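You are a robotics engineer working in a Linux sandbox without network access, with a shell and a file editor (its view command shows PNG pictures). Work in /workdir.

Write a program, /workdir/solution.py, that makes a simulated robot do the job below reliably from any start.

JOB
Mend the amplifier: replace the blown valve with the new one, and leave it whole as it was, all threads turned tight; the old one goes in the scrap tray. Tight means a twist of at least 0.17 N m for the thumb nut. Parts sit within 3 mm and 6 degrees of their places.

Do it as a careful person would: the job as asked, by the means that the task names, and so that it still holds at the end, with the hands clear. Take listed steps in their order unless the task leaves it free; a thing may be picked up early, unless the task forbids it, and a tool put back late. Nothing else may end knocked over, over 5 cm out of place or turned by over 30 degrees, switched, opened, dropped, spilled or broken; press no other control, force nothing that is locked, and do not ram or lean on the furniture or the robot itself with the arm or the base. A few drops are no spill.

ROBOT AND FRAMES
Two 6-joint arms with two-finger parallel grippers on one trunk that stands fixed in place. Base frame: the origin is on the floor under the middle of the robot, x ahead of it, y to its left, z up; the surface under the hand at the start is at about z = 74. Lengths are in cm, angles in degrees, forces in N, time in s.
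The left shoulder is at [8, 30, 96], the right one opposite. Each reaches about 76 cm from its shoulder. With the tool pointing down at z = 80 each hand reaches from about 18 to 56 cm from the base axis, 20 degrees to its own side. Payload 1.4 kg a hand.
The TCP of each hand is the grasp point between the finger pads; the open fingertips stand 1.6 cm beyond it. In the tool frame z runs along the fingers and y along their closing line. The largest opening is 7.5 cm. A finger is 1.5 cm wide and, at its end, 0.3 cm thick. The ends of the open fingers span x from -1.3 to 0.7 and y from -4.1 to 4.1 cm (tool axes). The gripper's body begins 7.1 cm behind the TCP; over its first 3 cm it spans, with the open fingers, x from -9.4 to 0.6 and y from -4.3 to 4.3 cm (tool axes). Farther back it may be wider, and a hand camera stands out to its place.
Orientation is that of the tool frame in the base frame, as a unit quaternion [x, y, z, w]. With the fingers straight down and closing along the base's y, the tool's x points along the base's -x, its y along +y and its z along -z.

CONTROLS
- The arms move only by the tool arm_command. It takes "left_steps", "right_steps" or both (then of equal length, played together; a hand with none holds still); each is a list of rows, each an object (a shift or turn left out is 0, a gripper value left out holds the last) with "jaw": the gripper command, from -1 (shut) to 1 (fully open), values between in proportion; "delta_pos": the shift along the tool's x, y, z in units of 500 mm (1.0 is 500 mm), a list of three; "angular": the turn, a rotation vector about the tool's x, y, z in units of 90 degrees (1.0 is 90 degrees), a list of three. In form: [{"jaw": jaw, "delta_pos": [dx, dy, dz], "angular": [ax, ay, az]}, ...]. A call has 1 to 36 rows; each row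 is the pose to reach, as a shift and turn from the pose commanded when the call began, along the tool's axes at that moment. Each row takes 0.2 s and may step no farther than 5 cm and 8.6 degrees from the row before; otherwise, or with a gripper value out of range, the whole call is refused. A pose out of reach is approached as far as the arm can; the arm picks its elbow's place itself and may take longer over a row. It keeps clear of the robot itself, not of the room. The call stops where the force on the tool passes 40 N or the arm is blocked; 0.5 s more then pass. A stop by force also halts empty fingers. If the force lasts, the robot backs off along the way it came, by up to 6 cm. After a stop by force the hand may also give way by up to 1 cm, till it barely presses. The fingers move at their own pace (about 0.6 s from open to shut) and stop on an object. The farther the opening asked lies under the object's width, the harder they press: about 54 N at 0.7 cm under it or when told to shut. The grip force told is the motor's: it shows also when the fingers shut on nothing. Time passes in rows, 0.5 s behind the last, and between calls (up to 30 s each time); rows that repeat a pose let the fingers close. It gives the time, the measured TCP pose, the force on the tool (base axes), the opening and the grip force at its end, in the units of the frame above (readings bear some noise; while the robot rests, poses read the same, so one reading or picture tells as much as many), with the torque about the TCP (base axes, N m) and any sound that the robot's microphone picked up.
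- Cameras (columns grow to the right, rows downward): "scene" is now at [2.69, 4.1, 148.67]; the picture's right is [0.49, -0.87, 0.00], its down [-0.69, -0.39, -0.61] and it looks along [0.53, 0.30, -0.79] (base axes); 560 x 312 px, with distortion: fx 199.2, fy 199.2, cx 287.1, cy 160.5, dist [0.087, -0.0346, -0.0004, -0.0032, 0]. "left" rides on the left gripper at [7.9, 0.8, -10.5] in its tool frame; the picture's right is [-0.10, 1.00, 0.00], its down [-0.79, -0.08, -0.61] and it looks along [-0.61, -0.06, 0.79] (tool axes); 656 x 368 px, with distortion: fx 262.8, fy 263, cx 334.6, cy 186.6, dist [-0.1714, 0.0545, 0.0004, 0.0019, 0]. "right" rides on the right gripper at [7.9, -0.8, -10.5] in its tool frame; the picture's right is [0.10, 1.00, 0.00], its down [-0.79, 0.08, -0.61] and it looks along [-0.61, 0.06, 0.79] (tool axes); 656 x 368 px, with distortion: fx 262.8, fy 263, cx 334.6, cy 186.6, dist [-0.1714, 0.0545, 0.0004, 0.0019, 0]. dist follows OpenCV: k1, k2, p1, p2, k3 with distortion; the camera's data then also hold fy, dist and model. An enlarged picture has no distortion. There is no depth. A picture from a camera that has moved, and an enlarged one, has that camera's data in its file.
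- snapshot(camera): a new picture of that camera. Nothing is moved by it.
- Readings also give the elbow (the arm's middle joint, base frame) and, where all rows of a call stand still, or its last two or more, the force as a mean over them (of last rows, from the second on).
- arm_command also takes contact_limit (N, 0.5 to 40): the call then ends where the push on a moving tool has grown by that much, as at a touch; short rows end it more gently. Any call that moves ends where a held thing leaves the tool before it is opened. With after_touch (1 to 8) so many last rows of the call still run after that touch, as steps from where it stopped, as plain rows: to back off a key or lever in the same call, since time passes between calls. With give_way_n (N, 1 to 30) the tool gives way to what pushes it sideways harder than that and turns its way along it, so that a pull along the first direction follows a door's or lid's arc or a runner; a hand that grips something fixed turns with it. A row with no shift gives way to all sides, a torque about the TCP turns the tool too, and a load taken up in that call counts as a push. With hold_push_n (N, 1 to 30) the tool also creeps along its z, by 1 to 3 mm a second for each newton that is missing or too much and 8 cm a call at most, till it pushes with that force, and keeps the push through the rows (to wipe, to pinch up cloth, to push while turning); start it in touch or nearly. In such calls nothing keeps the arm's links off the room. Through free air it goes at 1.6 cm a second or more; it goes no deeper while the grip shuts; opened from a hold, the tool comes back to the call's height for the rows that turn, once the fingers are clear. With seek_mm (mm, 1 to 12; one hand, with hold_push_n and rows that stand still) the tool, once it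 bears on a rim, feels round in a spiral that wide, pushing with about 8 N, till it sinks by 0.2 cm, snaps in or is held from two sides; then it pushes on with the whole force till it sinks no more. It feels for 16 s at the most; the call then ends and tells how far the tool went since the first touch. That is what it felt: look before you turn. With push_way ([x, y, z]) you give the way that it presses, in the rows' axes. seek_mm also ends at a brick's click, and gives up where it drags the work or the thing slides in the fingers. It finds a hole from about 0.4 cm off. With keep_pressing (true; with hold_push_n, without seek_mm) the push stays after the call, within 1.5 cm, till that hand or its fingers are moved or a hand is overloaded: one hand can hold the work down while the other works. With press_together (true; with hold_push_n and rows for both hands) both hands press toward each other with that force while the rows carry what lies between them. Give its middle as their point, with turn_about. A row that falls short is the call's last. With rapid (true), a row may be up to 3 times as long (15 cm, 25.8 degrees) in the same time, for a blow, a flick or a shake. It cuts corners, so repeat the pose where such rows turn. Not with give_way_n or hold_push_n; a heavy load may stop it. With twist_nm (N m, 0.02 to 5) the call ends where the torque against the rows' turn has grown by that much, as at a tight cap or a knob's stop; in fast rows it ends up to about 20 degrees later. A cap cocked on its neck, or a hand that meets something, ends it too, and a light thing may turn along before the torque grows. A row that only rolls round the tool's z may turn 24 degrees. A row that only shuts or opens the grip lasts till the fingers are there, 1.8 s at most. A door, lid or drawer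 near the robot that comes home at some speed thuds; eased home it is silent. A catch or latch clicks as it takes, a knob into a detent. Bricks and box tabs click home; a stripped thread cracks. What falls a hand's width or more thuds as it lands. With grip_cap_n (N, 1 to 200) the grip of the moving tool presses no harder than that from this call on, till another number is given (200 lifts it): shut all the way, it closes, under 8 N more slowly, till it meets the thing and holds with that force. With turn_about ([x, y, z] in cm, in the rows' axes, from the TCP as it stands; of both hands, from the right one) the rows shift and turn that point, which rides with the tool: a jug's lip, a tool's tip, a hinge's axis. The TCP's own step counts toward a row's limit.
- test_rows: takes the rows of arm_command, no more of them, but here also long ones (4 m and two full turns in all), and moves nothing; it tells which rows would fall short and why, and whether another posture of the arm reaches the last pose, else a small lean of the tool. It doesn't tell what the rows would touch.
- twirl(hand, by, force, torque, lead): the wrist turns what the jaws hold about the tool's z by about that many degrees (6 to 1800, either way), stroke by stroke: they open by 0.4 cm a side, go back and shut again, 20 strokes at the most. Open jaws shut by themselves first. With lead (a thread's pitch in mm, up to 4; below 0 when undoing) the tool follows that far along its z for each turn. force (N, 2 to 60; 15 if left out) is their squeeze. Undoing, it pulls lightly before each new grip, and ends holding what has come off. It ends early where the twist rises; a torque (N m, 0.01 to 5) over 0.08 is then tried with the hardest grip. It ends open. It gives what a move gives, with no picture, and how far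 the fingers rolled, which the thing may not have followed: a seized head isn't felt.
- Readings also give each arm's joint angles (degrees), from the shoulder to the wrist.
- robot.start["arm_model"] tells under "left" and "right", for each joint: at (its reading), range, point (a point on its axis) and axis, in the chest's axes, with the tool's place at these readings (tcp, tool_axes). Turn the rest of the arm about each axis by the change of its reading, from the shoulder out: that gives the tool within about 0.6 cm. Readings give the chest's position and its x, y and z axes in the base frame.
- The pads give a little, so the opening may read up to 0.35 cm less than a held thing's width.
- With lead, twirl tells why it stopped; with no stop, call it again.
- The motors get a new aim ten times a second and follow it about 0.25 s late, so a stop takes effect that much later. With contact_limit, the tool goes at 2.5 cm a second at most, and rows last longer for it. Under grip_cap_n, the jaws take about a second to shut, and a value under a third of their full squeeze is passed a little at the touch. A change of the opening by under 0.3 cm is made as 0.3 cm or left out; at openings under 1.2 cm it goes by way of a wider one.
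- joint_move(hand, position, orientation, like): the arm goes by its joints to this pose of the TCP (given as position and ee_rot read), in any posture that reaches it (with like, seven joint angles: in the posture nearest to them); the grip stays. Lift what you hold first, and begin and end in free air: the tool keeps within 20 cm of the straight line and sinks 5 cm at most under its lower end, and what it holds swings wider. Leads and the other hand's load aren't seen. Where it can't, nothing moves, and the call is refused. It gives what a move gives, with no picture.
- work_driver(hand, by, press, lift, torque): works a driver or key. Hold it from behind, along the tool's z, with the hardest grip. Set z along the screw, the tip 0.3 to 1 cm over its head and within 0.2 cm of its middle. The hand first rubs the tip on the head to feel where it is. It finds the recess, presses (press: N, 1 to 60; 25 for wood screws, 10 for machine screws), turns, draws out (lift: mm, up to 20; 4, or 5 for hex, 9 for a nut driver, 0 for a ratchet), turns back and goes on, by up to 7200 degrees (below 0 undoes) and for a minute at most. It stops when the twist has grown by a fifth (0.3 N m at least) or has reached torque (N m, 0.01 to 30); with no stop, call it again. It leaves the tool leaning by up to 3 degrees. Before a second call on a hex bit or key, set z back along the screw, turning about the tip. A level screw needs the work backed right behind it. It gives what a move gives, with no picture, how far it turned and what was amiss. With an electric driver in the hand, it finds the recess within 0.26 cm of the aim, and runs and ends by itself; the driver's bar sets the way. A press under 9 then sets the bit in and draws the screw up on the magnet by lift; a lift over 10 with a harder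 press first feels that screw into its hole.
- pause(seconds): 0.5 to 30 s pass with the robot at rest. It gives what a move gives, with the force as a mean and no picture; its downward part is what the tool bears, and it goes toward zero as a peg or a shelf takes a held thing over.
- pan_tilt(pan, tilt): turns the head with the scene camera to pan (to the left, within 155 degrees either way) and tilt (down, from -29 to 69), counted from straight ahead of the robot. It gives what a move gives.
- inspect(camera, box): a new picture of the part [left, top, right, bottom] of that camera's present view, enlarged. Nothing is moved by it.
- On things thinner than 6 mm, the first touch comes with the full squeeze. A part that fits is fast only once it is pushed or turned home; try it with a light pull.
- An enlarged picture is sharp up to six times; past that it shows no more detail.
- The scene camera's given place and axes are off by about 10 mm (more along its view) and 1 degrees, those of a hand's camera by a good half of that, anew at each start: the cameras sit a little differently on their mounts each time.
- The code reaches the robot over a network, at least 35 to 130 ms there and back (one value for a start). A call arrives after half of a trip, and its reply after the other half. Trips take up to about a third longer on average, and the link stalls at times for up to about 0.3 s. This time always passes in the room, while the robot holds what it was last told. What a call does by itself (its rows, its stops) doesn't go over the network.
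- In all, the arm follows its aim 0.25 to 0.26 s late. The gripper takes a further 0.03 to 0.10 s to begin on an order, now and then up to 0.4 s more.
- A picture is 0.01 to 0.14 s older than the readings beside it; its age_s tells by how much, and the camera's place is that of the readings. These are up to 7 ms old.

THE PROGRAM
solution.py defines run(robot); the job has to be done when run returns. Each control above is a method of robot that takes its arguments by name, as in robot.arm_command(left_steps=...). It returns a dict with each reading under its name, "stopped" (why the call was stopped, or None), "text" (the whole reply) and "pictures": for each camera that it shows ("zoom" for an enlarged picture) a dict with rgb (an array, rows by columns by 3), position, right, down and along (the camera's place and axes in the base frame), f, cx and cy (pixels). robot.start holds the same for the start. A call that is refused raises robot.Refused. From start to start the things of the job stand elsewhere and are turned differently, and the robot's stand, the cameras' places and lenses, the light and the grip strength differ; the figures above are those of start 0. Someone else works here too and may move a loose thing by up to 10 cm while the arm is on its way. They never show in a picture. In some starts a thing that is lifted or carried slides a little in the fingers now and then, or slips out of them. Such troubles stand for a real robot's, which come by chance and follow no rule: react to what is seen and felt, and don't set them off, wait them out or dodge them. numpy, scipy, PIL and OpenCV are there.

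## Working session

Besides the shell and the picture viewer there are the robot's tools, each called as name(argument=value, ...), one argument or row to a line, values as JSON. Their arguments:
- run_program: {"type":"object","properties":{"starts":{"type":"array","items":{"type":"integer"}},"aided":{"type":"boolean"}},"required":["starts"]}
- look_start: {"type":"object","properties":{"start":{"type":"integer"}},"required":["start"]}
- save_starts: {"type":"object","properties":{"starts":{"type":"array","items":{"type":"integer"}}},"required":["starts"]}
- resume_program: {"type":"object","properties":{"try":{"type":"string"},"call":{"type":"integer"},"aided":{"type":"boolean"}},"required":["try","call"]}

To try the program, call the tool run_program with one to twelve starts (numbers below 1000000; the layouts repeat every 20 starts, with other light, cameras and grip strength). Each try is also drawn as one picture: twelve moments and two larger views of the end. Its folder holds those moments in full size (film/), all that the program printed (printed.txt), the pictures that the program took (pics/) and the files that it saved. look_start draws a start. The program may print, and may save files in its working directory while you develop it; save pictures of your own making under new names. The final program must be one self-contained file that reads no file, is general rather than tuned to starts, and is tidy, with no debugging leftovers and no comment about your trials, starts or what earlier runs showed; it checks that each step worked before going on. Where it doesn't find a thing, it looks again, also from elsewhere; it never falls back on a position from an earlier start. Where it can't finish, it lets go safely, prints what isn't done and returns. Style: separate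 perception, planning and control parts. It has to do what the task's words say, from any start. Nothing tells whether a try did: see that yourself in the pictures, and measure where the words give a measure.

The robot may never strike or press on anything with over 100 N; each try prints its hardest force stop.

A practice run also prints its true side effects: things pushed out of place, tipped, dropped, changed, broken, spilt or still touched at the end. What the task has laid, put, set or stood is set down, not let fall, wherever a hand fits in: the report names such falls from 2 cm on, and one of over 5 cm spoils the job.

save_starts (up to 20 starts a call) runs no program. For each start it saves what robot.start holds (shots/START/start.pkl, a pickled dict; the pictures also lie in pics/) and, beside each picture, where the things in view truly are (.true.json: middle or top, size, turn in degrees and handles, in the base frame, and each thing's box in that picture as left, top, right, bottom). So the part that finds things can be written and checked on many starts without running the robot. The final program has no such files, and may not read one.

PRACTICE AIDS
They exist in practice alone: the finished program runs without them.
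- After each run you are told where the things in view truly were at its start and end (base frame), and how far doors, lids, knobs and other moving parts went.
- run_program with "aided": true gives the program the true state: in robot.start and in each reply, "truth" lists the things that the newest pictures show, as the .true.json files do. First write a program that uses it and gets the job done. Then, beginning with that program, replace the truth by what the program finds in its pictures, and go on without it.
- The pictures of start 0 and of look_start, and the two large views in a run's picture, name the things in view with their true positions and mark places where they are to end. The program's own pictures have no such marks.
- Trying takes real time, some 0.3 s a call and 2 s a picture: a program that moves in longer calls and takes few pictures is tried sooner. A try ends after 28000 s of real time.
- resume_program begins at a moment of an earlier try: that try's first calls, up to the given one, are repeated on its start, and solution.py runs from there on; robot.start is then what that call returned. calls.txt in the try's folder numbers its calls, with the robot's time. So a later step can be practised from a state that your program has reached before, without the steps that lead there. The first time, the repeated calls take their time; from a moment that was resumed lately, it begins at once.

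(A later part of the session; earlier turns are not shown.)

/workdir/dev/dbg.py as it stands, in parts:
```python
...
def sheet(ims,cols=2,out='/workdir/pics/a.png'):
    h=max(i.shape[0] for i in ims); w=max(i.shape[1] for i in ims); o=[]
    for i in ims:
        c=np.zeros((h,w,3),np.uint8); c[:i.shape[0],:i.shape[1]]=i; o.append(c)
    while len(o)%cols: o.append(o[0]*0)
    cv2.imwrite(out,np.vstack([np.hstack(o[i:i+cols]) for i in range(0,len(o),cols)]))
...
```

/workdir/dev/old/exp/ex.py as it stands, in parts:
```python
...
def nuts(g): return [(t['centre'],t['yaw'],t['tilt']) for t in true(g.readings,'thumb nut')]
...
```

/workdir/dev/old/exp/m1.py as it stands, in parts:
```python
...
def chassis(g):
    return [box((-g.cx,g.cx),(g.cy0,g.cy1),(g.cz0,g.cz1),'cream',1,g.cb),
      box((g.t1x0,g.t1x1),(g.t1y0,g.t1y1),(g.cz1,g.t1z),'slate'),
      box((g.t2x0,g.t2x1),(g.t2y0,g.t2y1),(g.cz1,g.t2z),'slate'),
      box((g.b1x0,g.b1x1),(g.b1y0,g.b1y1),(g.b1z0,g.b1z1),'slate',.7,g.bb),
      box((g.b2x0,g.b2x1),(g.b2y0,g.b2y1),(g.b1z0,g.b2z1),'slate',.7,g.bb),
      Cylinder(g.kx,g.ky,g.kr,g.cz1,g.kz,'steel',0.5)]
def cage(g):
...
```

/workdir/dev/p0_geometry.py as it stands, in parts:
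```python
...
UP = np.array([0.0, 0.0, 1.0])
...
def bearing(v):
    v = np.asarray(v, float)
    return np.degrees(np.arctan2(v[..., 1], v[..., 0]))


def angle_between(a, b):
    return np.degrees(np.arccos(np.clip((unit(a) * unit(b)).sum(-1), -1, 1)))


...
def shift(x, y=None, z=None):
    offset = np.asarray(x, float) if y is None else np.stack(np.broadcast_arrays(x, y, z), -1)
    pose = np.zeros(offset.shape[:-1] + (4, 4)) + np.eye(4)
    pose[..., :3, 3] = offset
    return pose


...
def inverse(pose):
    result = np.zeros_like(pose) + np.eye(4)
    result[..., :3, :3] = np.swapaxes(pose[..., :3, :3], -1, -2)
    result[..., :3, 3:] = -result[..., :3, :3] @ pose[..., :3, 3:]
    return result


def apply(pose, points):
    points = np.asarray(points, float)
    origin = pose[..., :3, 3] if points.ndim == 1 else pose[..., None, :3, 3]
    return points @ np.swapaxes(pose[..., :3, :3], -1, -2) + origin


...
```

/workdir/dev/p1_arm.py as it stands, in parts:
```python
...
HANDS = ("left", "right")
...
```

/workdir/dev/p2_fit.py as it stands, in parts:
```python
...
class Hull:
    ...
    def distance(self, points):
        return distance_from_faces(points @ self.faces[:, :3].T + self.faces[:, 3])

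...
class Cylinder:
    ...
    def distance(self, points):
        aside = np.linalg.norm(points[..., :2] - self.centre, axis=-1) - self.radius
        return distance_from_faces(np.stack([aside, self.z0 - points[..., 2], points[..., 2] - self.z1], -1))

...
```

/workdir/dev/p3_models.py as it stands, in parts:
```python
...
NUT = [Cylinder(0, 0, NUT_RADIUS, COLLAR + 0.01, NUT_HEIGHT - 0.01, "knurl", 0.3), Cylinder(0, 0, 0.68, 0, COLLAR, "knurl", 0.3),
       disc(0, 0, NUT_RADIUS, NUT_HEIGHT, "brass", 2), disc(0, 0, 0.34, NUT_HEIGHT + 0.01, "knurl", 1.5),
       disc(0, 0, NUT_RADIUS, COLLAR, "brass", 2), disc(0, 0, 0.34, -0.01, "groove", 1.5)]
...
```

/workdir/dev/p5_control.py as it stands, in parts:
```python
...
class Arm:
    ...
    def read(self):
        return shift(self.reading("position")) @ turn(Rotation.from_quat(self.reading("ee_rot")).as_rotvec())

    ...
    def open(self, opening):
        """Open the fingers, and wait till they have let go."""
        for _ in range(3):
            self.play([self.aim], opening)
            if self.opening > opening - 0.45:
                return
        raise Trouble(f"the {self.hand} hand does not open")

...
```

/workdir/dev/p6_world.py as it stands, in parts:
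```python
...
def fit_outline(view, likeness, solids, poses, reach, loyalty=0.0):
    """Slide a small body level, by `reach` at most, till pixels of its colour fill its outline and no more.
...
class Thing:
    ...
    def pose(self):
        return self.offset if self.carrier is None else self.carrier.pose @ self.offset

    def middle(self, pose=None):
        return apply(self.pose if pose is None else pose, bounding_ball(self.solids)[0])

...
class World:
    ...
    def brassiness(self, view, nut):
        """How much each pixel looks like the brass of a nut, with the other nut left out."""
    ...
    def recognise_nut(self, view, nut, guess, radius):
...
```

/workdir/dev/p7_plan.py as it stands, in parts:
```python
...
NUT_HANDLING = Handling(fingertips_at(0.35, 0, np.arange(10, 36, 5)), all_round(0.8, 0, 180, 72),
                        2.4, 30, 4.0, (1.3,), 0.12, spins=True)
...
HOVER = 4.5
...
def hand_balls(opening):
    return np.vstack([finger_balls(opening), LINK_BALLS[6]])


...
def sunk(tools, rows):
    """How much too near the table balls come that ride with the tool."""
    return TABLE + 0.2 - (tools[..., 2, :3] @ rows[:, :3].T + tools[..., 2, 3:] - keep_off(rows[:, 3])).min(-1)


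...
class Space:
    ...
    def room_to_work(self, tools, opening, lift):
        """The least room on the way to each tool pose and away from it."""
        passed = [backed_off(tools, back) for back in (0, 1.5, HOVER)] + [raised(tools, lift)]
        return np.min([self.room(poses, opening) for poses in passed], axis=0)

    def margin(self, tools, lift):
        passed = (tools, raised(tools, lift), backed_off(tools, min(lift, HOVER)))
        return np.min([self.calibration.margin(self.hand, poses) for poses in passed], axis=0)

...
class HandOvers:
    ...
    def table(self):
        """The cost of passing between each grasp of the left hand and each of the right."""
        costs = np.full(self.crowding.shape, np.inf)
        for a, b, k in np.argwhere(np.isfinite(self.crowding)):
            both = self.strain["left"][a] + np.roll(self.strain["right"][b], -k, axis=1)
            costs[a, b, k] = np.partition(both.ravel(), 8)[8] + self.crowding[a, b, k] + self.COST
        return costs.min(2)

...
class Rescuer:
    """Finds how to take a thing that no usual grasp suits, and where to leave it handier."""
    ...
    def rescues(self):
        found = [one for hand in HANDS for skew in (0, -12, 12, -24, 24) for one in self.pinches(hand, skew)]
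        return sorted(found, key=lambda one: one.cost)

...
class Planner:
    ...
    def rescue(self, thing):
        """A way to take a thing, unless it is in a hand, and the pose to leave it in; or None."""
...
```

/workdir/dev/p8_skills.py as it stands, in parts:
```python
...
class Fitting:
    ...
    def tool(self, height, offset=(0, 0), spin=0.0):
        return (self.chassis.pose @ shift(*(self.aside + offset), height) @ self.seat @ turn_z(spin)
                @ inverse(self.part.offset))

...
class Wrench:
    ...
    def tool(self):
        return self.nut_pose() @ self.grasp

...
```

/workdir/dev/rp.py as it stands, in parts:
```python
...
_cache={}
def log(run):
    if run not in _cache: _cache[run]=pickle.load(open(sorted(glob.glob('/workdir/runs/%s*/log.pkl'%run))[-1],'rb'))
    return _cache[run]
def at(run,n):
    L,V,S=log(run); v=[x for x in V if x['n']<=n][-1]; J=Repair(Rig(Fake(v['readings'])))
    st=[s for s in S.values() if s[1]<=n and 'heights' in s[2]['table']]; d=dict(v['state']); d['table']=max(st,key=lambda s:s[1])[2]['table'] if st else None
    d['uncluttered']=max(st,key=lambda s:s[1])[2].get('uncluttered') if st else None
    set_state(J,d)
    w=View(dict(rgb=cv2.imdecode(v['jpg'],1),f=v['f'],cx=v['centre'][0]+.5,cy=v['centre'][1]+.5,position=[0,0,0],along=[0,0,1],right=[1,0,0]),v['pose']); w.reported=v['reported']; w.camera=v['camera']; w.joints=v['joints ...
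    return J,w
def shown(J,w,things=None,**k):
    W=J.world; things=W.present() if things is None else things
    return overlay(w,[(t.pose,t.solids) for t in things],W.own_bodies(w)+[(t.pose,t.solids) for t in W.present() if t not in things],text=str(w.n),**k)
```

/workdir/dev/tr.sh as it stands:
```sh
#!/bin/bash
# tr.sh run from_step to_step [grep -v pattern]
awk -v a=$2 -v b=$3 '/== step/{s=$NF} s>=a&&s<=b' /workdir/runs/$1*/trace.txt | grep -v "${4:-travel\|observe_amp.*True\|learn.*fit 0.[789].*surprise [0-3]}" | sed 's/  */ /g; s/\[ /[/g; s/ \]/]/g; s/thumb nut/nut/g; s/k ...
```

```bash
cd /workdir/dev; cat hooks.py | head -90; W=170 ./tr.sh 034_start60 0 20 | grep -n -E "DROP|GOT|TROUBLE|rescue|find_near" | head -40
```

```text
# ---- development hooks ----
import base64, pickle, sys, time, traceback, zlib
np.set_printoptions(precision=2, suppress=True, linewidth=190)
LOG, VIEWS, DEPTH, JOB = [], [], [0], []
TRACE = []
def note(*a):
    t = JOB[0].rig.readings.get('time_s', 0)
    TRACE.append('%4d %6.1f ' % (len(LOG) + BASE[0], t) + '  ' * DEPTH[0] + ' '.join(map(str, a)))
    with open('trace.txt', 'a') as f: f.write(TRACE[-1] + '\n')
BASE = [0]
_call = Rig.call
def _logged(self, name, **k):
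    r = _call(self, name, **k)
    LOG.append((name, k, {a: b for a, b in r.items() if a != 'pictures'}))
    if r.get('stopped'): note('!! stopped:', r['stopped'])
    if 'out of reach' in r.get('text', ''): note('!! OUT OF REACH', [l for l in r['text'].split('\n') if 'out of reach' in l][0][50:200])
    if r.get('heard'): note('heard', r['heard'])
    return r
Rig.call = _logged
_pic = Rig.picture
def _logpic(self, camera, *a, **k):
    v = _pic(self, camera, *a, **k); v.n = len(LOG) + BASE[0]
    W = JOB[0].world
    VIEWS.append(dict(n=v.n, jpg=cv2.imencode('.png', v.rgb.astype(np.uint8))[1], f=v.f, centre=v.centre, pose=v.pose.copy(), reported=v.reported, camera=camera, joints=v.joints,
        tools={h: a.pose for h, a in self.arms.items()}, openings={h: a.opening for h, a in self.arms.items()}, amp=self.calibration.amplifier, mount=dict(self.calibration.mount),
        truth=LOG[-1][2].get('truth'), state=get_state(JOB[0], False), readings={a: b for a, b in self.readings.items() if a not in ('pictures', 'truth', 'text', 'arm_model')}))
    return v
Rig.picture = _logpic
def tw(T):
    t = to_twist(T); return np.r_[t[:3], np.degrees(t[3:])]
def truth_of(name):
    for _, _, r in LOG[:-3:-1]:
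        found = [t for t in r.get('truth') or [] if t['name'] == name and 'centre' in t]
        if found: return found
    return []
MID = {'thumb nut': 0.65, 'guard cage': 6.3, 'keeper bar': 0.4, 'valve shield': 4.4, 'blown valve': 4.0, 'new valve': 4.0, 'scrap tray': 1.5, 'valve stand': 0.9}
def versus(thing):
    if thing is None or thing.name not in MID or thing.offset is None or (thing.carrier is not None and not JOB[0].world.chassis.known): return ''
    mine = apply(thing.pose, (0, 0, MID[thing.name])); ts = truth_of(thing.name)
    if not ts: return '%s at %s' % (thing.name, mine)
    t = min(ts, key=lambda t: np.linalg.norm(mine - t['centre']))
    return '%s at %s err %s tilt %.1f/%s' % (thing.name, mine, mine - t['centre'], angle_between(thing.pose[:3, 2], UP), t.get('tilt'))
def brief(x):
    if isinstance(x, Thing): return x.name
    if isinstance(x, Arm): return x.hand
    if isinstance(x, Hold): return '%s%d' % (x.hand[0], x.grasp)
    if isinstance(x, Transfer): return '>'.join(map(brief, x.holds)) + ' cost %.1f' % x.cost
    if isinstance(x, Rescue): return '%s cost %.0f open %.1f pinch %s tilt %.0f' % (x.hand, x.cost, x.opening, apply(x.grasp, PINCH), angle_between(x.tool[:3, 2], -UP))
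    if isinstance(x, Fit): return 'fit %.2f/%.0f' % (x.support, x.amount)
    if isinstance(x, View): return 'view%d' % x.n
    if isinstance(x, np.ndarray) and x.shape == (4, 4): return '@%s' % np.round(x[:3, 3], 1)
    if isinstance(x, (tuple, list)): return '(' + ','.join(map(brief, x[:4])) + ')'
    if isinstance(x, (float, np.floating)): return '%.2f' % x
    if isinstance(x, (int, str, bool, np.integer, np.bool_, type(None), np.ndarray)): return str(x)
    return '.'
def traced(cls, name, enter=True, check=False):
    if not hasattr(cls, name): return
    f = getattr(cls, name)
    def g(self, *a, **k):
        head = name + '(' + ', '.join(map(brief, a)) + ')'; t0 = time.process_time()
        if enter: note(head)
        DEPTH[0] += 1
        try: r = f(self, *a, **k)
        finally: DEPTH[0] -= 1
        thing = next((x for x in a if isinstance(x, Thing)), None); cpu = time.process_time() - t0
        if not enter or check: note('  ->' if enter else head + ' ->', brief(r) if r is not None or not check else '', versus(thing) if check else '', 'cpu %.1f' % cpu if cpu > 1.5 and not enter else '')
        return r
    setattr(cls, name, g)
for n in 'wake prepare take_off stand_up scrap fit_part fit_nut finish recover back_off give_up calibrate survey unscrew bring hand_over press_home check_seated screw_down'.split(): traced(Repair, n)
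for n in 'grasp lift set_down mate rescue'.split(): traced(Repair, n, True, True)
for n in 'sight sight_load release find_in find_near look_closely seems_moved'.split(): traced(Repair, n, False, True)
for n in 'travel'.split(): traced(Repair, n, False)
_learn = Calibration.learn
def _learned(self, view, fit):
    note('learn', view.camera, brief(fit), 'surprise %.1f' % self.surprise(view, fit)[2]); _learn(self, view, fit)
Calibration.learn = _learned
for n in 'observe_amplifier relearn_arm fit_fingers fit_resting fit_gripped fit_seated tray_is_filled'.split(): traced(World, n, False)
for n in 'transfer strokes pressing allot_spots rescue'.split(): traced(Planner, n, False)
for n in 'is_tight comes_off'.split(): traced(Wrench, n, False)
traced(HoleSearch, 'missed', False)
def _fitting(name):
    f = getattr(Fitting, name)
    def g(self, *a):
        f(self, *a); note(name, brief(a), '->', np.r_[self.place()[0], self.place()[1]], 'F', self.arm.reading('contact_force'), [(t['centre'], t['tilt']) for t in truth_of(self.part.name) if np.linalg.norm(self.part.middle() - t['centre']) < 4])
    setattr(Fitting, name, g)
for n in ('wiggle', 'lower'): _fitting(n)
_close = Arm.close
def _closed(self, force):
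10: 14 12.0 find_near(scene, amplifier, @[43.7 14.8 74.]) -> 
16: 36 52.6 find_near(scene, tray, @[50.4 -7.6 74.]) -> tray at [50.41 -7.79 75.65] 
20: 37 52.6 find_near(scene, new, @[66.9 2.8 75.6]) -> new at [64.72 5.4 75.53] err [-0.38 0.8 0.03] tilt 92.0/92 
23: 38 52.6 find_near(scene, valve stand, @[61.5 -9.1 74.]) -> valve stand at [61.46 -9.29 74.9] 
52: 96 162.4 == DROP 0
56: 110 177.4 find_near(left, nut, @[44.1 41.9 75.2]) -> nut at [43.57 42.07 74.66] err [-1.43 0.97 0.06] tilt 180.0/180 
58: 110 177.4 find_near(scene, nut, @[43.8 41.5 74.]) -> nut at [43.57 42.07 74.66] err [-1.43 0.97 0.06] tilt 180.0/180 
63: 114 180.8 rescue(nut)
64: 114 180.8 rescue(nut) -> (left cost 53 open 3.8 pinch [0.07 0.16 0.55] tilt 35,@[51.5 36.8 75.6]) 
75: 137 222.7 find_near(left, nut, @[51.7 36.7 75.3]) -> nut at [51.92 36.54 75.23] err [-1.18 1.04 0.03] tilt 90.0/90 
79: 137 222.7 rescue(nut)
80: 137 222.7 rescue(nut) -> (left cost 46 open 3.8 pinch [0. 0. 0.8] tilt 0,@[52.4 37.3 75.6]) 
91: 159 253.1 find_near(left, nut, @[52.4 37.4 74.9]) -> nut at [51.77 37.25 75.23] err [-1.13 1.25 0.03] tilt 90.0/90 
95: 159 253.1 rescue(nut)
96: 159 253.1 rescue(nut) -> (left cost 5 open 3.8 pinch [0. 0. 0.8] tilt 45,@[51.6 36.7 74.4]) 
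107: 177 280.1 find_near(left, nut, @[51.7 36.7 73.9]) -> nut at [51.7 36.66 74.67] err [-1.2 1.06 0.07] tilt 0.0/0 
123: 190 295.4 == GOT 0
128: 192 303.1 == DROP 1
132: 206 318.2 find_near(left, nut, @[51. 43.6 75.2]) -> nut at [50.66 43.73 74.66] err [-1.34 1.03 0.06] tilt 180.0/180 
134: 206 318.2 find_near(scene, nut, @[50.8 43.3 74.]) -> nut at [50.66 43.73 74.66] err [-1.34 1.03 0.06] tilt 180.0/180 
139: 210 322.1 rescue(nut)
140: 210 322.1 rescue(nut) -> (left cost 53 open 3.8 pinch [0.07 0.16 0.55] tilt 35,@[51.5 35.3 75.6]) 
153: 238 366.7 find_near(left, nut, @[51.6 35.3 75.2]) -> nut at [52.04 35.04 75.23] err [-1.16 1.04 0.03] tilt 90.0/90 
157: 238 366.7 rescue(nut)
158: 238 366.7 rescue(nut) -> (left cost 46 open 3.8 pinch [0. 0. 0.8] tilt 0,@[47.9 35.7 75.5]) 
169: 256 394.6 find_near(left, nut, @[48. 35.8 74.9]) -> nut at [47.09 35.68 75.23] err [-1.21 0.98 0.03] tilt 90.0/90 
173: 256 394.6 rescue(nut)
174: 256 394.6 rescue(nut) -> (left cost 5 open 3.8 pinch [0. 0. 0.8] tilt 45,@[47. 35.2 74.4]) 
185: 275 422.1 find_near(left, nut, @[46.8 35.3 73.8]) -> nut at [46.78 35.41 74.67] err [-1.32 0.91 0.07] tilt 0.0/0 
201: 287 433.6 == GOT 1
206: 289 442.7 == DROP 2
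210: 301 454.5 find_near(scene, nut, @[46. 28.8 74.]) -> nut at [43.71 37.42 88.25] err [-3.19 9.22 13.65] tilt 34.6/0 
211: 302 454.5 find_near(scene, nut, @[21.1 38.1 74.]) -> nut at [43.71 37.42 88.25] err [-3.19 9.22 13.65] tilt 34.6/0 
212: 303 454.5 find_near(scene, nut, @[20.2 54.4 74.]) -> nut at [43.71 37.42 88.25] err [-3.19 9.22 13.65] tilt 34.6/0 
213: 304 454.5 find_near(scene, nut, @[20.7 34.7 74.]) -> nut at [43.71 37.42 88.25] err [-3.19 9.22 13.65] tilt 34.6/0 
218: 312 459.2 find_near(scene, nut, @[46. 28.8 74.]) -> nut at [43.71 37.42 88.25] err [-3.19 9.22 13.65] tilt 34.6/0 
219: 313 459.2 find_near(scene, nut, @[21.1 38.2 74.]) -> nut at [43.71 37.42 88.25] err [-3.19 9.22 13.65] tilt 34.6/0 
220: 314 459.2 find_near(scene, nut, @[21.1 40.5 74.]) -> nut at [43.71 37.42 88.25] err [-3.19 9.22 13.65] tilt 34.6/0 
221: 315 459.2 find_near(scene, nut, @[20.5 34.4 74.]) -> nut at [43.71 37.42 88.25] err [-3.19 9.22 13.65] tilt 34.6/0 
223: 319 462.1 find_near(scene, nut, @[46.2 28.6 74.]) -> nut at [43.71 37.42 88.25] err [-3.19 9.22 13.65] tilt 34.6/0 
```

```bash
cd /workdir/dev; cat > /tmp/a.py <<'E'
exec(open('/workdir/dev/rp.py').read())
ims=[]
for run,n in (('034_start64',309),('034_start73',132)):
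    J,w=at(run,n); W=J.world; nut=W.nuts[0]
    L,V,S=log(run)
    ts=[t for r in L[max(n-40,0):n] for t in r[2].get('truth') or [] if t['name']=='guard cage' and 'centre' in t]
    off=W.cage.pose[:3,3]-ts[-1]['centre']; off[2]=0
    t=[t for t in w.truth or [] if t['name']=='thumb nut' and 'centre' in t and 70<t['centre'][2]<77][0]
    g=shift(*(t['centre']+off)[:2],74)
    print(run,n,t, w.camera, w.pose[:3,3], w.f)
    brass=W.brassiness(w,nut)
    found=fit_outline(w,brass,NUT,shift(*nut.middle(g)[:2],74)@nut.attitudes,2.5)
    print(found.support,found.pose[:3,3],angle_between(found.pose[:3,2],UP))
    print(W.recognise_nut(w,nut,g,2.5))
    ims+= [cv2.cvtColor(w.rgb.astype(np.uint8),cv2.COLOR_RGB2BGR) if 0 else w.rgb.astype(np.uint8)[...,::-1].copy(), cv2.cvtColor((brass*255).astype(np.uint8),cv2.COLOR_GRAY2BGR)]
sheet(ims,2)
E
OMP_NUM_THREADS=1 python3 /tmp/a.py
```

```text
034_start64 309 {'name': 'thumb nut', 'centre': [35.9, -53.6, 75.2], 'size': [2.5, 2.4, 1.3], 'yaw': -136.0, 'tilt': 90, 'foot_top_z': [74.0, 76.4]} right [ 37.42 -44.88  91.64] 1468.9
0.82499874 [ 37.05 -54.04  75.23] 90.0
[[ -0.    -0.71  -0.71  37.08]
 [  0.    -0.71   0.71 -53.95]
 [ -1.     0.     0.    75.23]
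 [  0.     0.     0.     1.  ]]
034_start73 132 {'name': 'thumb nut', 'centre': [37.1, 43.9, 75.2], 'size': [2.5, 2.4, 1.3], 'yaw': -134.0, 'tilt': 90, 'foot_top_z': [73.5, 76.9]} left [29.82 40.02 93.49] 1551.7
0.89636207 [37.83 44.17 75.23] 90.0
[[ 0.    0.71  0.71 37.79]
 [-0.    0.71 -0.71 44.15]
 [-1.    0.    0.   75.23]
 [ 0.    0.    0.    1.  ]]
```

```bash
cd /workdir/dev; cat > /tmp/a.py <<'E'
exec(open('/workdir/dev/rp.py').read())
ims=[]; rng=np.random.default_rng(1)
for run,n in (('034_start64',309),('034_start73',132)):
    J,w=at(run,n); W=J.world; nut=W.nuts[0]
    L,V,S=log(run)
    ts=[t for r in L[max(n-40,0):n] for t in r[2].get('truth') or [] if t['name']=='guard cage' and 'centre' in t]
    off=W.cage.pose[:3,3]-ts[-1]['centre']; off[2]=0
    t=[t for t in w.truth or [] if t['name']=='thumb nut' and 'centre' in t and 70<t['centre'][2]<77][0]
    brass=W.brassiness(w,nut)
    for k in range(10):
        d=rng.normal(0,.8,3)
        g=shift(*(t['centre']+off+d)[:2],74)
        found=fit_outline(w,brass,NUT,shift(*nut.middle(g)[:2],74)@nut.attitudes,2.5)
        p=W.recognise_nut(w,nut,g,2.5)
        print(run,d[:2].round(2),round(found.support,2),nut.middle(found.pose).round(2),round(angle_between(found.pose[:3,2],UP)),None if p is None else (nut.middle(p).round(2),round(angle_between(p[:3,2],UP))))
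E
OMP_NUM_THREADS=1 python3 /tmp/a.py; grep -n "def outline" -A22 p2_fit.py; grep -n "def sample" -A8 p2_fit.py
```

```text
034_start64 [0.28 0.66] 0.79 [ 36.49 -53.39  75.23] 90 (array([ 36.59, -53.54,  75.23]), 90)
034_start64 [-1.04  0.72] 0.81 [ 36.69 -53.63  75.23] 90 (array([ 36.6 , -53.55,  75.23]), 90)
034_start64 [-0.43  0.46] 0.82 [ 36.64 -53.59  75.23] 90 (array([ 36.61, -53.51,  75.23]), 90)
034_start64 [0.24 0.02] 0.84 [ 36.58 -53.55  75.23] 90 (array([ 36.62, -53.53,  75.23]), 90)
034_start64 [-0.59 -0.13] 0.82 [ 36.66 -53.53  75.23] 90 (array([ 36.63, -53.5 ,  75.23]), 90)
034_start64 [0.48 0.03] 0.84 [ 36.59 -53.54  75.23] 90 (array([ 36.62, -53.52,  75.23]), 90)
034_start64 [-0.63 -0.21] 0.82 [ 36.62 -53.54  75.23] 90 (array([ 36.6 , -53.52,  75.23]), 90)
034_start64 [-0.22  1.04] 0.6 [ 36.57 -53.42  75.23] 90 (array([ 36.61, -53.51,  75.23]), 90)
034_start64 [-2.17 -1.51] 0.73 [ 36.69 -53.54  75.23] 90 (array([ 36.6 , -53.51,  75.23]), 90)
034_start64 [-0.34  0.17] 0.83 [ 36.61 -53.59  75.23] 90 (array([ 36.59, -53.56,  75.23]), 90)
034_start73 [ 1.69 -0.89] 0.81 [38.18 43.72 75.23] 90 (array([38.27, 43.7 , 75.23]), 90)
034_start73 [1.63 0.52] 0.84 [38.24 43.69 75.23] 90 (array([38.27, 43.66, 75.23]), 90)
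034_start73 [-0.41 -1.32] 0.57 [38.28 43.62 75.23] 90 (array([38.25, 43.65, 75.23]), 90)
034_start73 [ 0.09 -0.98] 0.87 [38.25 43.75 75.23] 90 (array([38.28, 43.66, 75.23]), 90)
034_start73 [-0.06 -0.76] 0.88 [38.29 43.74 75.23] 90 (array([38.31, 43.71, 75.23]), 90)
034_start73 [0.08 0.03] 0.89 [38.24 43.68 75.23] 90 (array([38.27, 43.65, 75.23]), 90)
034_start73 [0.47 0.71] 0.88 [38.28 43.7  75.23] 90 (array([38.25, 43.68, 75.23]), 90)
034_start73 [-0.65  0.59] 0.89 [38.29 43.64 75.23] 90 (array([38.26, 43.67, 75.23]), 90)
034_start73 [ 0.7  -0.86] 0.84 [38.21 43.75 75.23] 90 (array([38.23, 43.67, 75.23]), 90)
034_start73 [-0.02 -1.  ] 0.87 [38.27 43.73 75.23] 90 (array([38.3 , 43.71, 75.23]), 90)
46:    def outline(self, eye, step):
47-        """Points and tangents on the edges that face the eye, and which are creases."""
48-        found = []
49-        for a, b, n1, n2 in self.edges:
50-            facing = int(n1 @ (eye - a) > 0) + int(n2 @ (eye - a) > 0)
51-            length = np.linalg.norm(b - a)
52-            if facing == 0 or (facing == 2 and not self.creases) or length < 0.5 * step:
53-                continue
54-            count = max(1, int(length / step))
55-            tangent = (b - a) / length
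56-            places = self.bevel + (length - 2 * self.bevel) * (np.arange(count) + 0.5) / count
57-            points = a + np.outer(places, tangent)
58-            if self.bevel:
59-                out = n1 + n2 if facing == 2 else np.cross(tangent, eye - a)
60-                points = points + self.bevel * (unit(out * (out @ (n1 + n2))) - n1 - n2)
61-            found.append((points, np.tile(tangent, (count, 1)), np.full(count, facing == 2)))
62-        return found
63-
64-    def hit(self, eye, rays):
65-        """Distance along each ray to the solid, or infinity."""
66-        height = self.planes[:, :3] @ eye + self.planes[:, 3]
67-        slope = rays @ self.planes[:, :3].T
68-        distance = -height / np.where(np.abs(slope) < 1e-9, 1e-9, slope)
--
89:    def outline(self, eye, step):
90-        found = []
91-        away = eye[:2] - self.centre
92-        count = max(10, int(2 * np.pi * self.radius / step))
93-        angles = np.arange(count) * 2 * np.pi / count
94-        out = np.column_stack([np.cos(angles), np.sin(angles)])
95-        near = out @ away > self.radius
96-        for z, face_seen in ((self.z0, eye[2] < self.z0), (self.z1, eye[2] > self.z1)):
97-            keep = near | face_seen
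98-            if self.z1 - self.z0 < 0.02 and not face_seen:
99-                continue
100-            points = np.column_stack([self.centre + self.radius * out, np.full(count, z)])
101-            tangents = np.column_stack([-out[:, 1], out[:, 0], np.zeros(count)])
102-            crease = near & face_seen & (self.z1 - self.z0 >= 0.02)
103-            found.append((points[keep], tangents[keep], crease[keep]))
104-        count = int((self.z1 - self.z0) / step + 0.5)
105-        if count and np.linalg.norm(away) > self.radius:
106-            heights = self.z0 + (self.z1 - self.z0) * (np.arange(count) + 0.5) / count
107-            for side in (-1, 1):
108-                a = np.arctan2(away[1], away[0]) + side * np.arccos(self.radius / np.linalg.norm(away))
109-                foot = self.centre + self.radius * np.array([np.cos(a), np.sin(a)])
110-                found.append((np.column_stack([np.tile(foot, (count, 1)), heights]),
111-                              np.tile(UP, (count, 1)), np.zeros(count, bool)))
--
229:    def outline(self, pose, solids):
230-        """A mask of the pixels that a body covers."""
231-        mask = np.zeros(self.rgb.shape[:2], np.uint8)
232-        for solid in solids:
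233-            pixels = np.rint(self.project(apply(pose, solid.corners))[0]).astype(np.int32)
234-            cv2.fillConvexPoly(mask, cv2.convexHull(pixels), 1)
235-        return mask > 0
236-
237-    def cast(self, pixels, bodies):
238-        """Depth and colour name of what the (pose, solids) pairs show at pixels."""
239-        rays = self.rays(pixels)
240-        depth, names = np.full(len(rays), np.inf), np.full(len(rays), "table", dtype=object)
241-        for pose, solids in bodies:
242-            eye, local = apply(inverse(pose), self.pose[:3, 3]), rays @ pose[:3, :3]
243-            middle, radius = bounding_ball(solids)
244-            near = np.flatnonzero(np.linalg.norm(np.cross(unit(local), middle - eye), axis=1) < radius)
245-            for solid in solids if len(near) else ():
246-                distance = solid.hit(eye, local[near])
247-                nearer = distance < depth[near]
248-                depth[near[nearer]], names[near[nearer]] = distance[nearer], solid.colour
249-        return depth, names
250-
251-
171:def sample(image, pixels):
172-    """An image's values at a two-dimensional array of pixels."""
173-    return cv2.remap(np.asarray(image, np.float32), np.float32(pixels), None, cv2.INTER_LINEAR,
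174-                     borderMode=cv2.BORDER_REPLICATE)
175-
176-
177-def camera_pose(picture):
178-    """The camera's pose as the robot reports it: x right, y down, z along."""
179-    return frame(picture["position"], picture["along"], picture["right"])
```

View /workdir/pics/a.png

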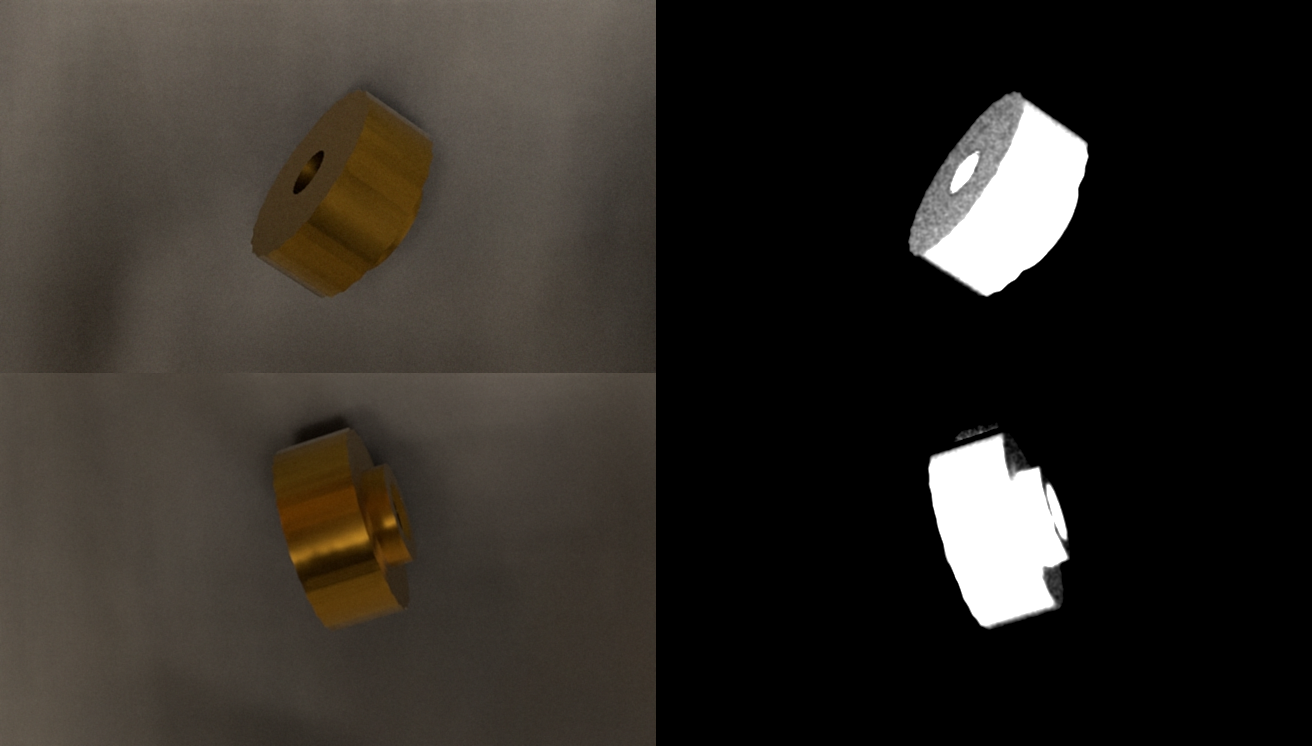

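```bash
cd /workdir/dev; sed -n 90,140p hooks.py; cat > /tmp/a.py <<'E'
exec(open('/workdir/dev/rp.py').read())
import re
for run in sorted(os.path.basename(p) for p in glob.glob('/workdir/runs/034_*')):
    L,V,S=log(run)
    tr=open('/workdir/runs/%s/trace.txt'%run).read().split('\n')
    ns=[(int(l.split()[0]),l) for l in tr if 'rescue(thumb nut) ->' in l]
    seen=set()
    for n,l in ns:
        key=l.split('->')[1][:40]
        if key in seen: continue
        seen.add(key)
        nxt=[v for v in V if v['n']>n]
        if not nxt: continue
        J,w=at(run,nxt[0]['n']); W=J.world; nut=W.nuts[0]
        if nut.carrier is not None or not nut.known: continue
        t0=time.time(); r=J.planner.rescue(nut)
        print(run,n,nut.middle().round(1),round(angle_between(nut.pose[:3,2],UP)),'old',l.split('->')[1][:60],'| new',r and (r[0].hand,round(r[0].cost),r[0].opening,round(angle_between(r[0].tool[:3,2],-UP))),'%.1fs'%(time.time()-t0))
    _cache.clear()
E
OMP_NUM_THREADS=1 python3 /tmp/a.py
```

```text
def _closed(self, force):
    _close(self, force); note('close', force, 'width %.2f grip %.1f' % (self.opening, self.reading('gripper_force')))
Arm.close = _closed
_push = Arm.push
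def _pushed(self, pose, point, force):
    _push(self, pose, point, force); note('push', force, 'moved', tw(inverse(pose) @ self.pose)[3:], self.pose[:3, 3] - pose[:3, 3], 'F', self.reading('contact_force'))
Arm.push = _pushed
_stroke = Wrench.stroke
def _stroked(self, *a, **k):
    e = apply(self.arm.pose, PINCH) - apply(self.tool(), PINCH)
    r = _stroke(self, *a, **k); note('stroke', brief(a), 'off', e, 'w %.2f tz %.2f' % (self.arm.opening, self.arm.reading('torque')[2]), [(t['centre'][2], t['yaw'], t['tilt']) for t in truth_of('thumb nut') if np.linalg.norm(self.nut.middle() - t['centre']) < 3], 'h %.2f' % self.height); return r
Wrench.stroke = _stroked
_bias = Repair.learn_bias
def _biased(self, arm, part):
    _bias(self, arm, part); note('bias', tw(part.bias), versus(part))
Repair.learn_bias = _biased
_init = Trouble.__init__
def _troubled(self, *a):
    _init(self, *a); note('!! TROUBLE', *a)
Trouble.__init__ = _troubled
def everything(W): return [W.chassis, *W.covers, W.old_valve, W.new_valve, W.tray, W.stand]
def get_state(J, table=True):
    W, g = J.world, J.rig; T = everything(W)
    def who(c): return c.hand if isinstance(c, Arm) else 'chassis' if c is W.chassis else None if c is None else 'cal'
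    import copy
    return dict(cal=copy.deepcopy(g.calibration.__dict__), aims={h: (a.aim, a.droop) for h, a in g.arms.items()},
        things=[({k: v for k, v in t.__dict__.items() if k in ('known', 'offset', 'grasp', 'bias')}, who(t.carrier), t in W.things) for t in T],
        cage=int(W.cage.handling is CAGE_HANDLINGS[1]), uncluttered=W.uncluttered.copy() if table else None, spots={T.index(t): p for t, p in J.planner.spots.items()}, holds={T.index(t): (h.hand, int(h.grasp)) for t, h in J.holds.items()},
        table={k: getattr(W.table, k).astype(np.uint8) for k in ('bare', 'beyond', 'tops', 'bound', 'heights', 'inland') if hasattr(W.table, k)} if table else None,
        lenses={k: {a: (b if a != 'rgb' else b.shape) for a, b in v.items()} for k, v in g.lenses.items()})
def set_state(J, d):
    W, g = J.world, J.rig; T = everything(W); g.calibration.__dict__.update(d['cal'])
    for h, a in g.arms.items(): a.aim, a.droop = d['aims'][h]
    for t, (v, c, present) in zip(T, d['things']):
        t.__dict__.update(v); t.carrier = {'chassis': W.chassis, 'cal': g.calibration, None: None, **g.arms}[c]
    W.things = [t for t, x in zip(T, d['things']) if x[2]]
    J.planner.spots = {T[i]: p for i, p in d['spots'].items()}; J.holds = {T[i]: Hold(*h) for i, h in d['holds'].items()}
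    g.lenses = {k: {a: (b if a != 'rgb' else np.zeros(b, np.uint8)) for a, b in v.items()} for k, v in d['lenses'].items()}
    W.cage.handling = CAGE_HANDLINGS[d.get('cage', 0)]
    if d.get('uncluttered') is not None: W.uncluttered = d['uncluttered']
    if d['table']:
        for k, v in d['table'].items(): setattr(W.table, k, v.astype(bool if k in ('bare', 'beyond') else float))
        if 'heights' in d['table']:
            empty = W.table.heights[..., None] <= np.arange(W.table.distances.shape[2])
            if not empty.all(): W.table.distances = ndimage.distance_transform_edt(empty, (0.5, 0.5, 1))
RESUME, LAST, PATIENCE = None, 99, 99
class Enough(Exception): pass
def run(robot):
    if RESUME: robot.start.setdefault('pictures', {})
    J = Repair(Rig(robot)); JOB.append(J); first = 0; STATES = {}
    if RESUME:
034_start60 114 [43.6 42.1 74.7] 180 old  (left cost 53 open 3.8 pinch [0.07 0.16 0.55] tilt 35,@[51. | new ('left', 53, 3.75, 35) 0.9s
034_start60 137 [51.9 36.5 75.2] 90 old  (left cost 46 open 3.8 pinch [0.  0.  0.8] tilt 0,@[52.4 37 | new ('left', 46, 3.75, 0) 1.5s
034_start60 159 [51.8 37.3 75.2] 90 old  (left cost 5 open 3.8 pinch [0.  0.  0.8] tilt 45,@[51.6 36 | new ('left', 5, 3.75, 45) 0.9s
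034_start62 114 [41.4 29.  74.7] 0 old  (left cost 7 open 3.8 pinch [0.  0.  0.8] tilt 40,@[41.6 40 | new ('left', 7, 3.75, 40) 2.9s
034_start62 169 [34.6 34.6 74.7] 180 old  (left cost 53 open 3.8 pinch [0.07 0.16 0.55] tilt 35,@[42. | new ('left', 53, 3.75, 35) 1.9s
034_start62 191 [42.9 39.7 75.2] 90 old  (left cost 46 open 3.8 pinch [0.  0.  0.8] tilt 5,@[42.5 40 | new ('left', 46, 3.75, 5) 1.9s
034_start62 209 [42.5 40.2 75.2] 90 old  (left cost 11 open 4.2 pinch [0.  0.  0.8] tilt 40,@[42.5 3 | new ('left', 11, 4.23, 40) 1.9s
034_start64 169 [51.4  7.4 74.7] 180 old  (left cost 53 open 3.8 pinch [-0.06  0.16  0.55] tilt 35,@[ | new ('left', 53, 3.75, 35) 2.0s
034_start64 188 [45.6  3.7 75.2] 90 old  (left cost 46 open 3.8 pinch [0.  0.  0.8] tilt 5,@[46.4  3 | new ('left', 31, 4.71, 44) 2.6s
034_start64 208 [46.3  3.8 75.2] 90 old  (left cost 5 open 3.8 pinch [0.  0.  0.8] tilt 45,@[45.4  3 | new ('left', 5, 3.75, 45) 1.8s
034_start64 261 [ 41.6 -24.6  74.7] 180 old  (right cost 61 open 3.8 pinch [ 0.05 -0.19  0.57] tilt 40,@ | new ('right', 61, 3.75, 40) 2.3s
034_start64 281 [ 41.5 -53.2  75.2] 90 old  (right cost 46 open 3.8 pinch [0.  0.  0.8] tilt 20,@[ 36.7 | new ('right', 35, 4.71, 46) 0.6s
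034_start64 309 [ 36.6 -53.5  75.2] 90 old  (right cost 6 open 3.8 pinch [0.  0.  0.8] tilt 45,@[ 39.6  | new ('right', 7, 3.75, 50) 0.4s
034_start64 365 [47.4 10.8 74.7] 180 old  (left cost 53 open 3.8 pinch [-0.09  0.15  0.55] tilt 35,@[ | new ('left', 53, 3.75, 35) 1.3s
034_start64 405 [45.4  3.8 75.2] 90 old  (right cost 29 open 4.7 pinch [0.22 0.06 0.99] tilt 42,@[44 | new ('right', 29, 4.71, 42) 2.6s
034_start64 463 [64.3 -4.2 74.7] 180 old  None   | new None 0.5s
034_start66 108 [42.1 34.1 74.7] 180 old  (left cost 53 open 3.8 pinch [0.   0.17 0.55] tilt 35,@[48. | new ('left', 53, 3.75, 35) 2.2s
034_start66 130 [48.8 36.8 75.2] 90 old  (left cost 46 open 3.8 pinch [0.  0.  0.8] tilt 0,@[49.4 37 | new ('left', 46, 3.75, 0) 1.8s
034_start66 150 [48.5 37.  75.2] 90 old  (left cost 5 open 3.8 pinch [0.  0.  0.8] tilt 45,@[48.6 36 | new ('left', 5, 3.75, 45) 1.2s
034_start66 205 [33.7 26.7 74.7] 180 old  (left cost 53 open 3.8 pinch [0.04 0.17 0.55] tilt 35,@[36. | new ('left', 53, 3.75, 35) 2.9s
034_start66 247 [36.2 35.8 75.2] 90 old  (left cost 13 open 4.2 pinch [-0.19 -0.05  1.03] tilt 52,@[ | new ('left', 13, 4.23, 52) 2.0s
034_start66 298 [39.2 40.4 74.7] 180 old  (left cost 53 open 3.8 pinch [0.11 0.13 0.55] tilt 35,@[48. | new ('left', 53, 3.75, 35) 1.6s
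034_start66 320 [48.4 36.8 75.2] 90 old  (left cost 45 open 3.8 pinch [0.  0.  0.8] tilt 0,@[48.5 37 | new ('left', 45, 3.75, 0) 1.8s
034_start66 452 [39.2 37.2 75.2] 90 old  (left cost 13 open 4.2 pinch [0.  0.  0.8] tilt 40,@[39.5 3 | new ('left', 13, 4.23, 40) 2.0s
034_start70 166 [ 56.7 -15.6  74.7] 180 old  None   | new None 2.3s
034_start72 141 [43.9 36.2 75.2] 90 old  (left cost 46 open 3.8 pinch [0.  0.  0.8] tilt 30,@[30.8 1 | new ('left', 46, 3.75, 30) 1.7s
034_start72 159 [30.5 12.5 75.2] 90 old  (left cost 7 open 3.8 pinch [0.  0.  0.8] tilt 45,@[33.6  8 | new ('left', 7, 3.75, 45) 2.6s
034_start72 211 [34.4 21.1 75.2] 90 old  (right cost 5 open 3.8 pinch [0.  0.  0.8] tilt 45,@[33.8   | new ('right', 5, 3.75, 45) 2.7s
034_start73 110 [45.5 43.5 74.7] 180 old  (left cost 53 open 3.8 pinch [0.09 0.15 0.55] tilt 35,@[38. | new ('left', 53, 3.75, 35) 2.2s
034_start73 132 [38.3 43.7 75.2] 90 old  (left cost 46 open 3.8 pinch [0.  0.  0.8] tilt 5,@[37.8 45 | new ('left', 46, 3.75, 5) 1.8s
034_start73 150 [37.9 44.6 75.2] 90 old  (left cost 19 open 4.7 pinch [-0.  -0.   0.8] tilt 45,@[38. | new ('left', 19, 4.71, 45) 1.7s
034_start73 198 [41.5 40.6 74.7] 180 old  (left cost 53 open 3.8 pinch [0.04 0.17 0.55] tilt 35,@[47. | new ('left', 53, 3.75, 35) 2.3s
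034_start73 242 [47.2 48.  75.2] 90 old  (left cost 5 open 3.8 pinch [0.  0.  0.8] tilt 45,@[47.1 47 | new ('left', 5, 3.75, 45) 1.1s
034_start73 345 [47.  47.1 75.2] 90 old  (left cost 45 open 3.8 pinch [0.  0.  0.8] tilt 0,@[47.8 48 | new ('left', 45, 3.75, 0) 1.9s
034_start78 142 [72.6 36.6 75.2] 90 old  (left cost 54 open 3.8 pinch [ 0.19 -0.03  0.57] tilt 51,@[ | new ('left', 54, 3.75, 51) 0.4s
034_start78 166 [45.9 35.5 75.2] 90 old  (left cost 46 open 3.8 pinch [0.  0.  0.8] tilt 5,@[46.3 35 | new ('left', 46, 3.75, 5) 2.2s
034_start78 188 [45.9 35.7 75.2] 90 old  (left cost 5 open 3.8 pinch [0.  0.  0.8] tilt 45,@[45.5 35 | new ('left', 5, 3.75, 45) 1.5s
034_start78 270 [43.8 44.  74.7] 180 old  (left cost 53 open 3.8 pinch [-0.03 -0.17  0.55] tilt 35,@[ | new ('left', 53, 3.75, 35) 1.1s
034_start78 332 [43.7 44.1 74.7] 180 old  (left cost 53 open 3.8 pinch [ 0.01 -0.17  0.55] tilt 35,@[ | new ('left', 53, 3.75, 35) 1.2s
034_start78 474 [43.6 44.  74.7] 180 old  (left cost 53 open 3.8 pinch [0.06 0.16 0.55] tilt 35,@[45. | new ('left', 53, 3.75, 35) 1.1s
```

```bash
cd /workdir/dev; cat > /tmp/a.py <<'E'
exec(open('/workdir/dev/rp.py').read())
ims=[]
for run,n in (('034_start70',166),('034_start64',463)):
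    L,V,S=log(run)
    nxt=[v for v in V if v['n']>n]
    J,w=at(run,nxt[0]['n']); W=J.world; nut=W.nuts[0]
    print(run,nut.middle(),W.chassis.pose[:3,3],bearing(W.chassis.pose[:3,0]), 'nut in chassis',apply(inverse(W.chassis.pose),nut.middle()))
    R=Rescuer(W,nut)
    rs=R.rescues(); print(len(rs),[(r.hand,round(r.cost)) for r in rs[:12]])
    for hand in HANDS:
        sp=R.spaces[hand]
        print(hand,'dist to things',sp.distance(nut.middle()[None]), 'table',W.table.distance(nut.middle()[None]))
        g=NUT_HANDLING.rescues; tools=(nut.pose@g).reshape(-1,4,4)
        ok=(sunk(tools,hand_balls(3.75))<0.5)&(np.abs(tools[:,2,1])<0.6)
        tools=tools[ok]; m=sp.margin(tools,HOVER); tools=tools[m>3]
        if len(tools):
            room=sp.room_to_work(tools,3.75,HOVER); print(len(tools),room.max(),(room>0.2).sum())
    prev=[v for v in V if v['n']<=n and v['camera']=='scene' and v['f']<300][-1]
    J2,w2=at(run,prev['n']); ims.append(cv2.resize(shown(J,w2),None,fx=2,fy=2))
sheet(ims,1)
E
OMP_NUM_THREADS=1 python3 /tmp/a.py
```

```text
034_start70 [ 56.65 -15.62  74.66] [ 45.05 -25.16  73.92] -148.34461037498176 nut in chassis [-14.89  -2.03   0.74]
0 []
left dist to things [2.89] table [26.83]
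9 -0.6328626712251839 0
right dist to things [2.89] table [26.83]
674 -0.10110348065217534 0
034_start64 [64.29 -4.22 74.66] [47.13 -8.22 73.91] -172.53523813699056 nut in chassis [-17.53  -1.74   0.76]
0 []
left dist to things [5.53] table [18.03]
20 -0.6263119380678392 0
right dist to things [5.53] table [18.03]
63 -1.3377164585852317 0
```

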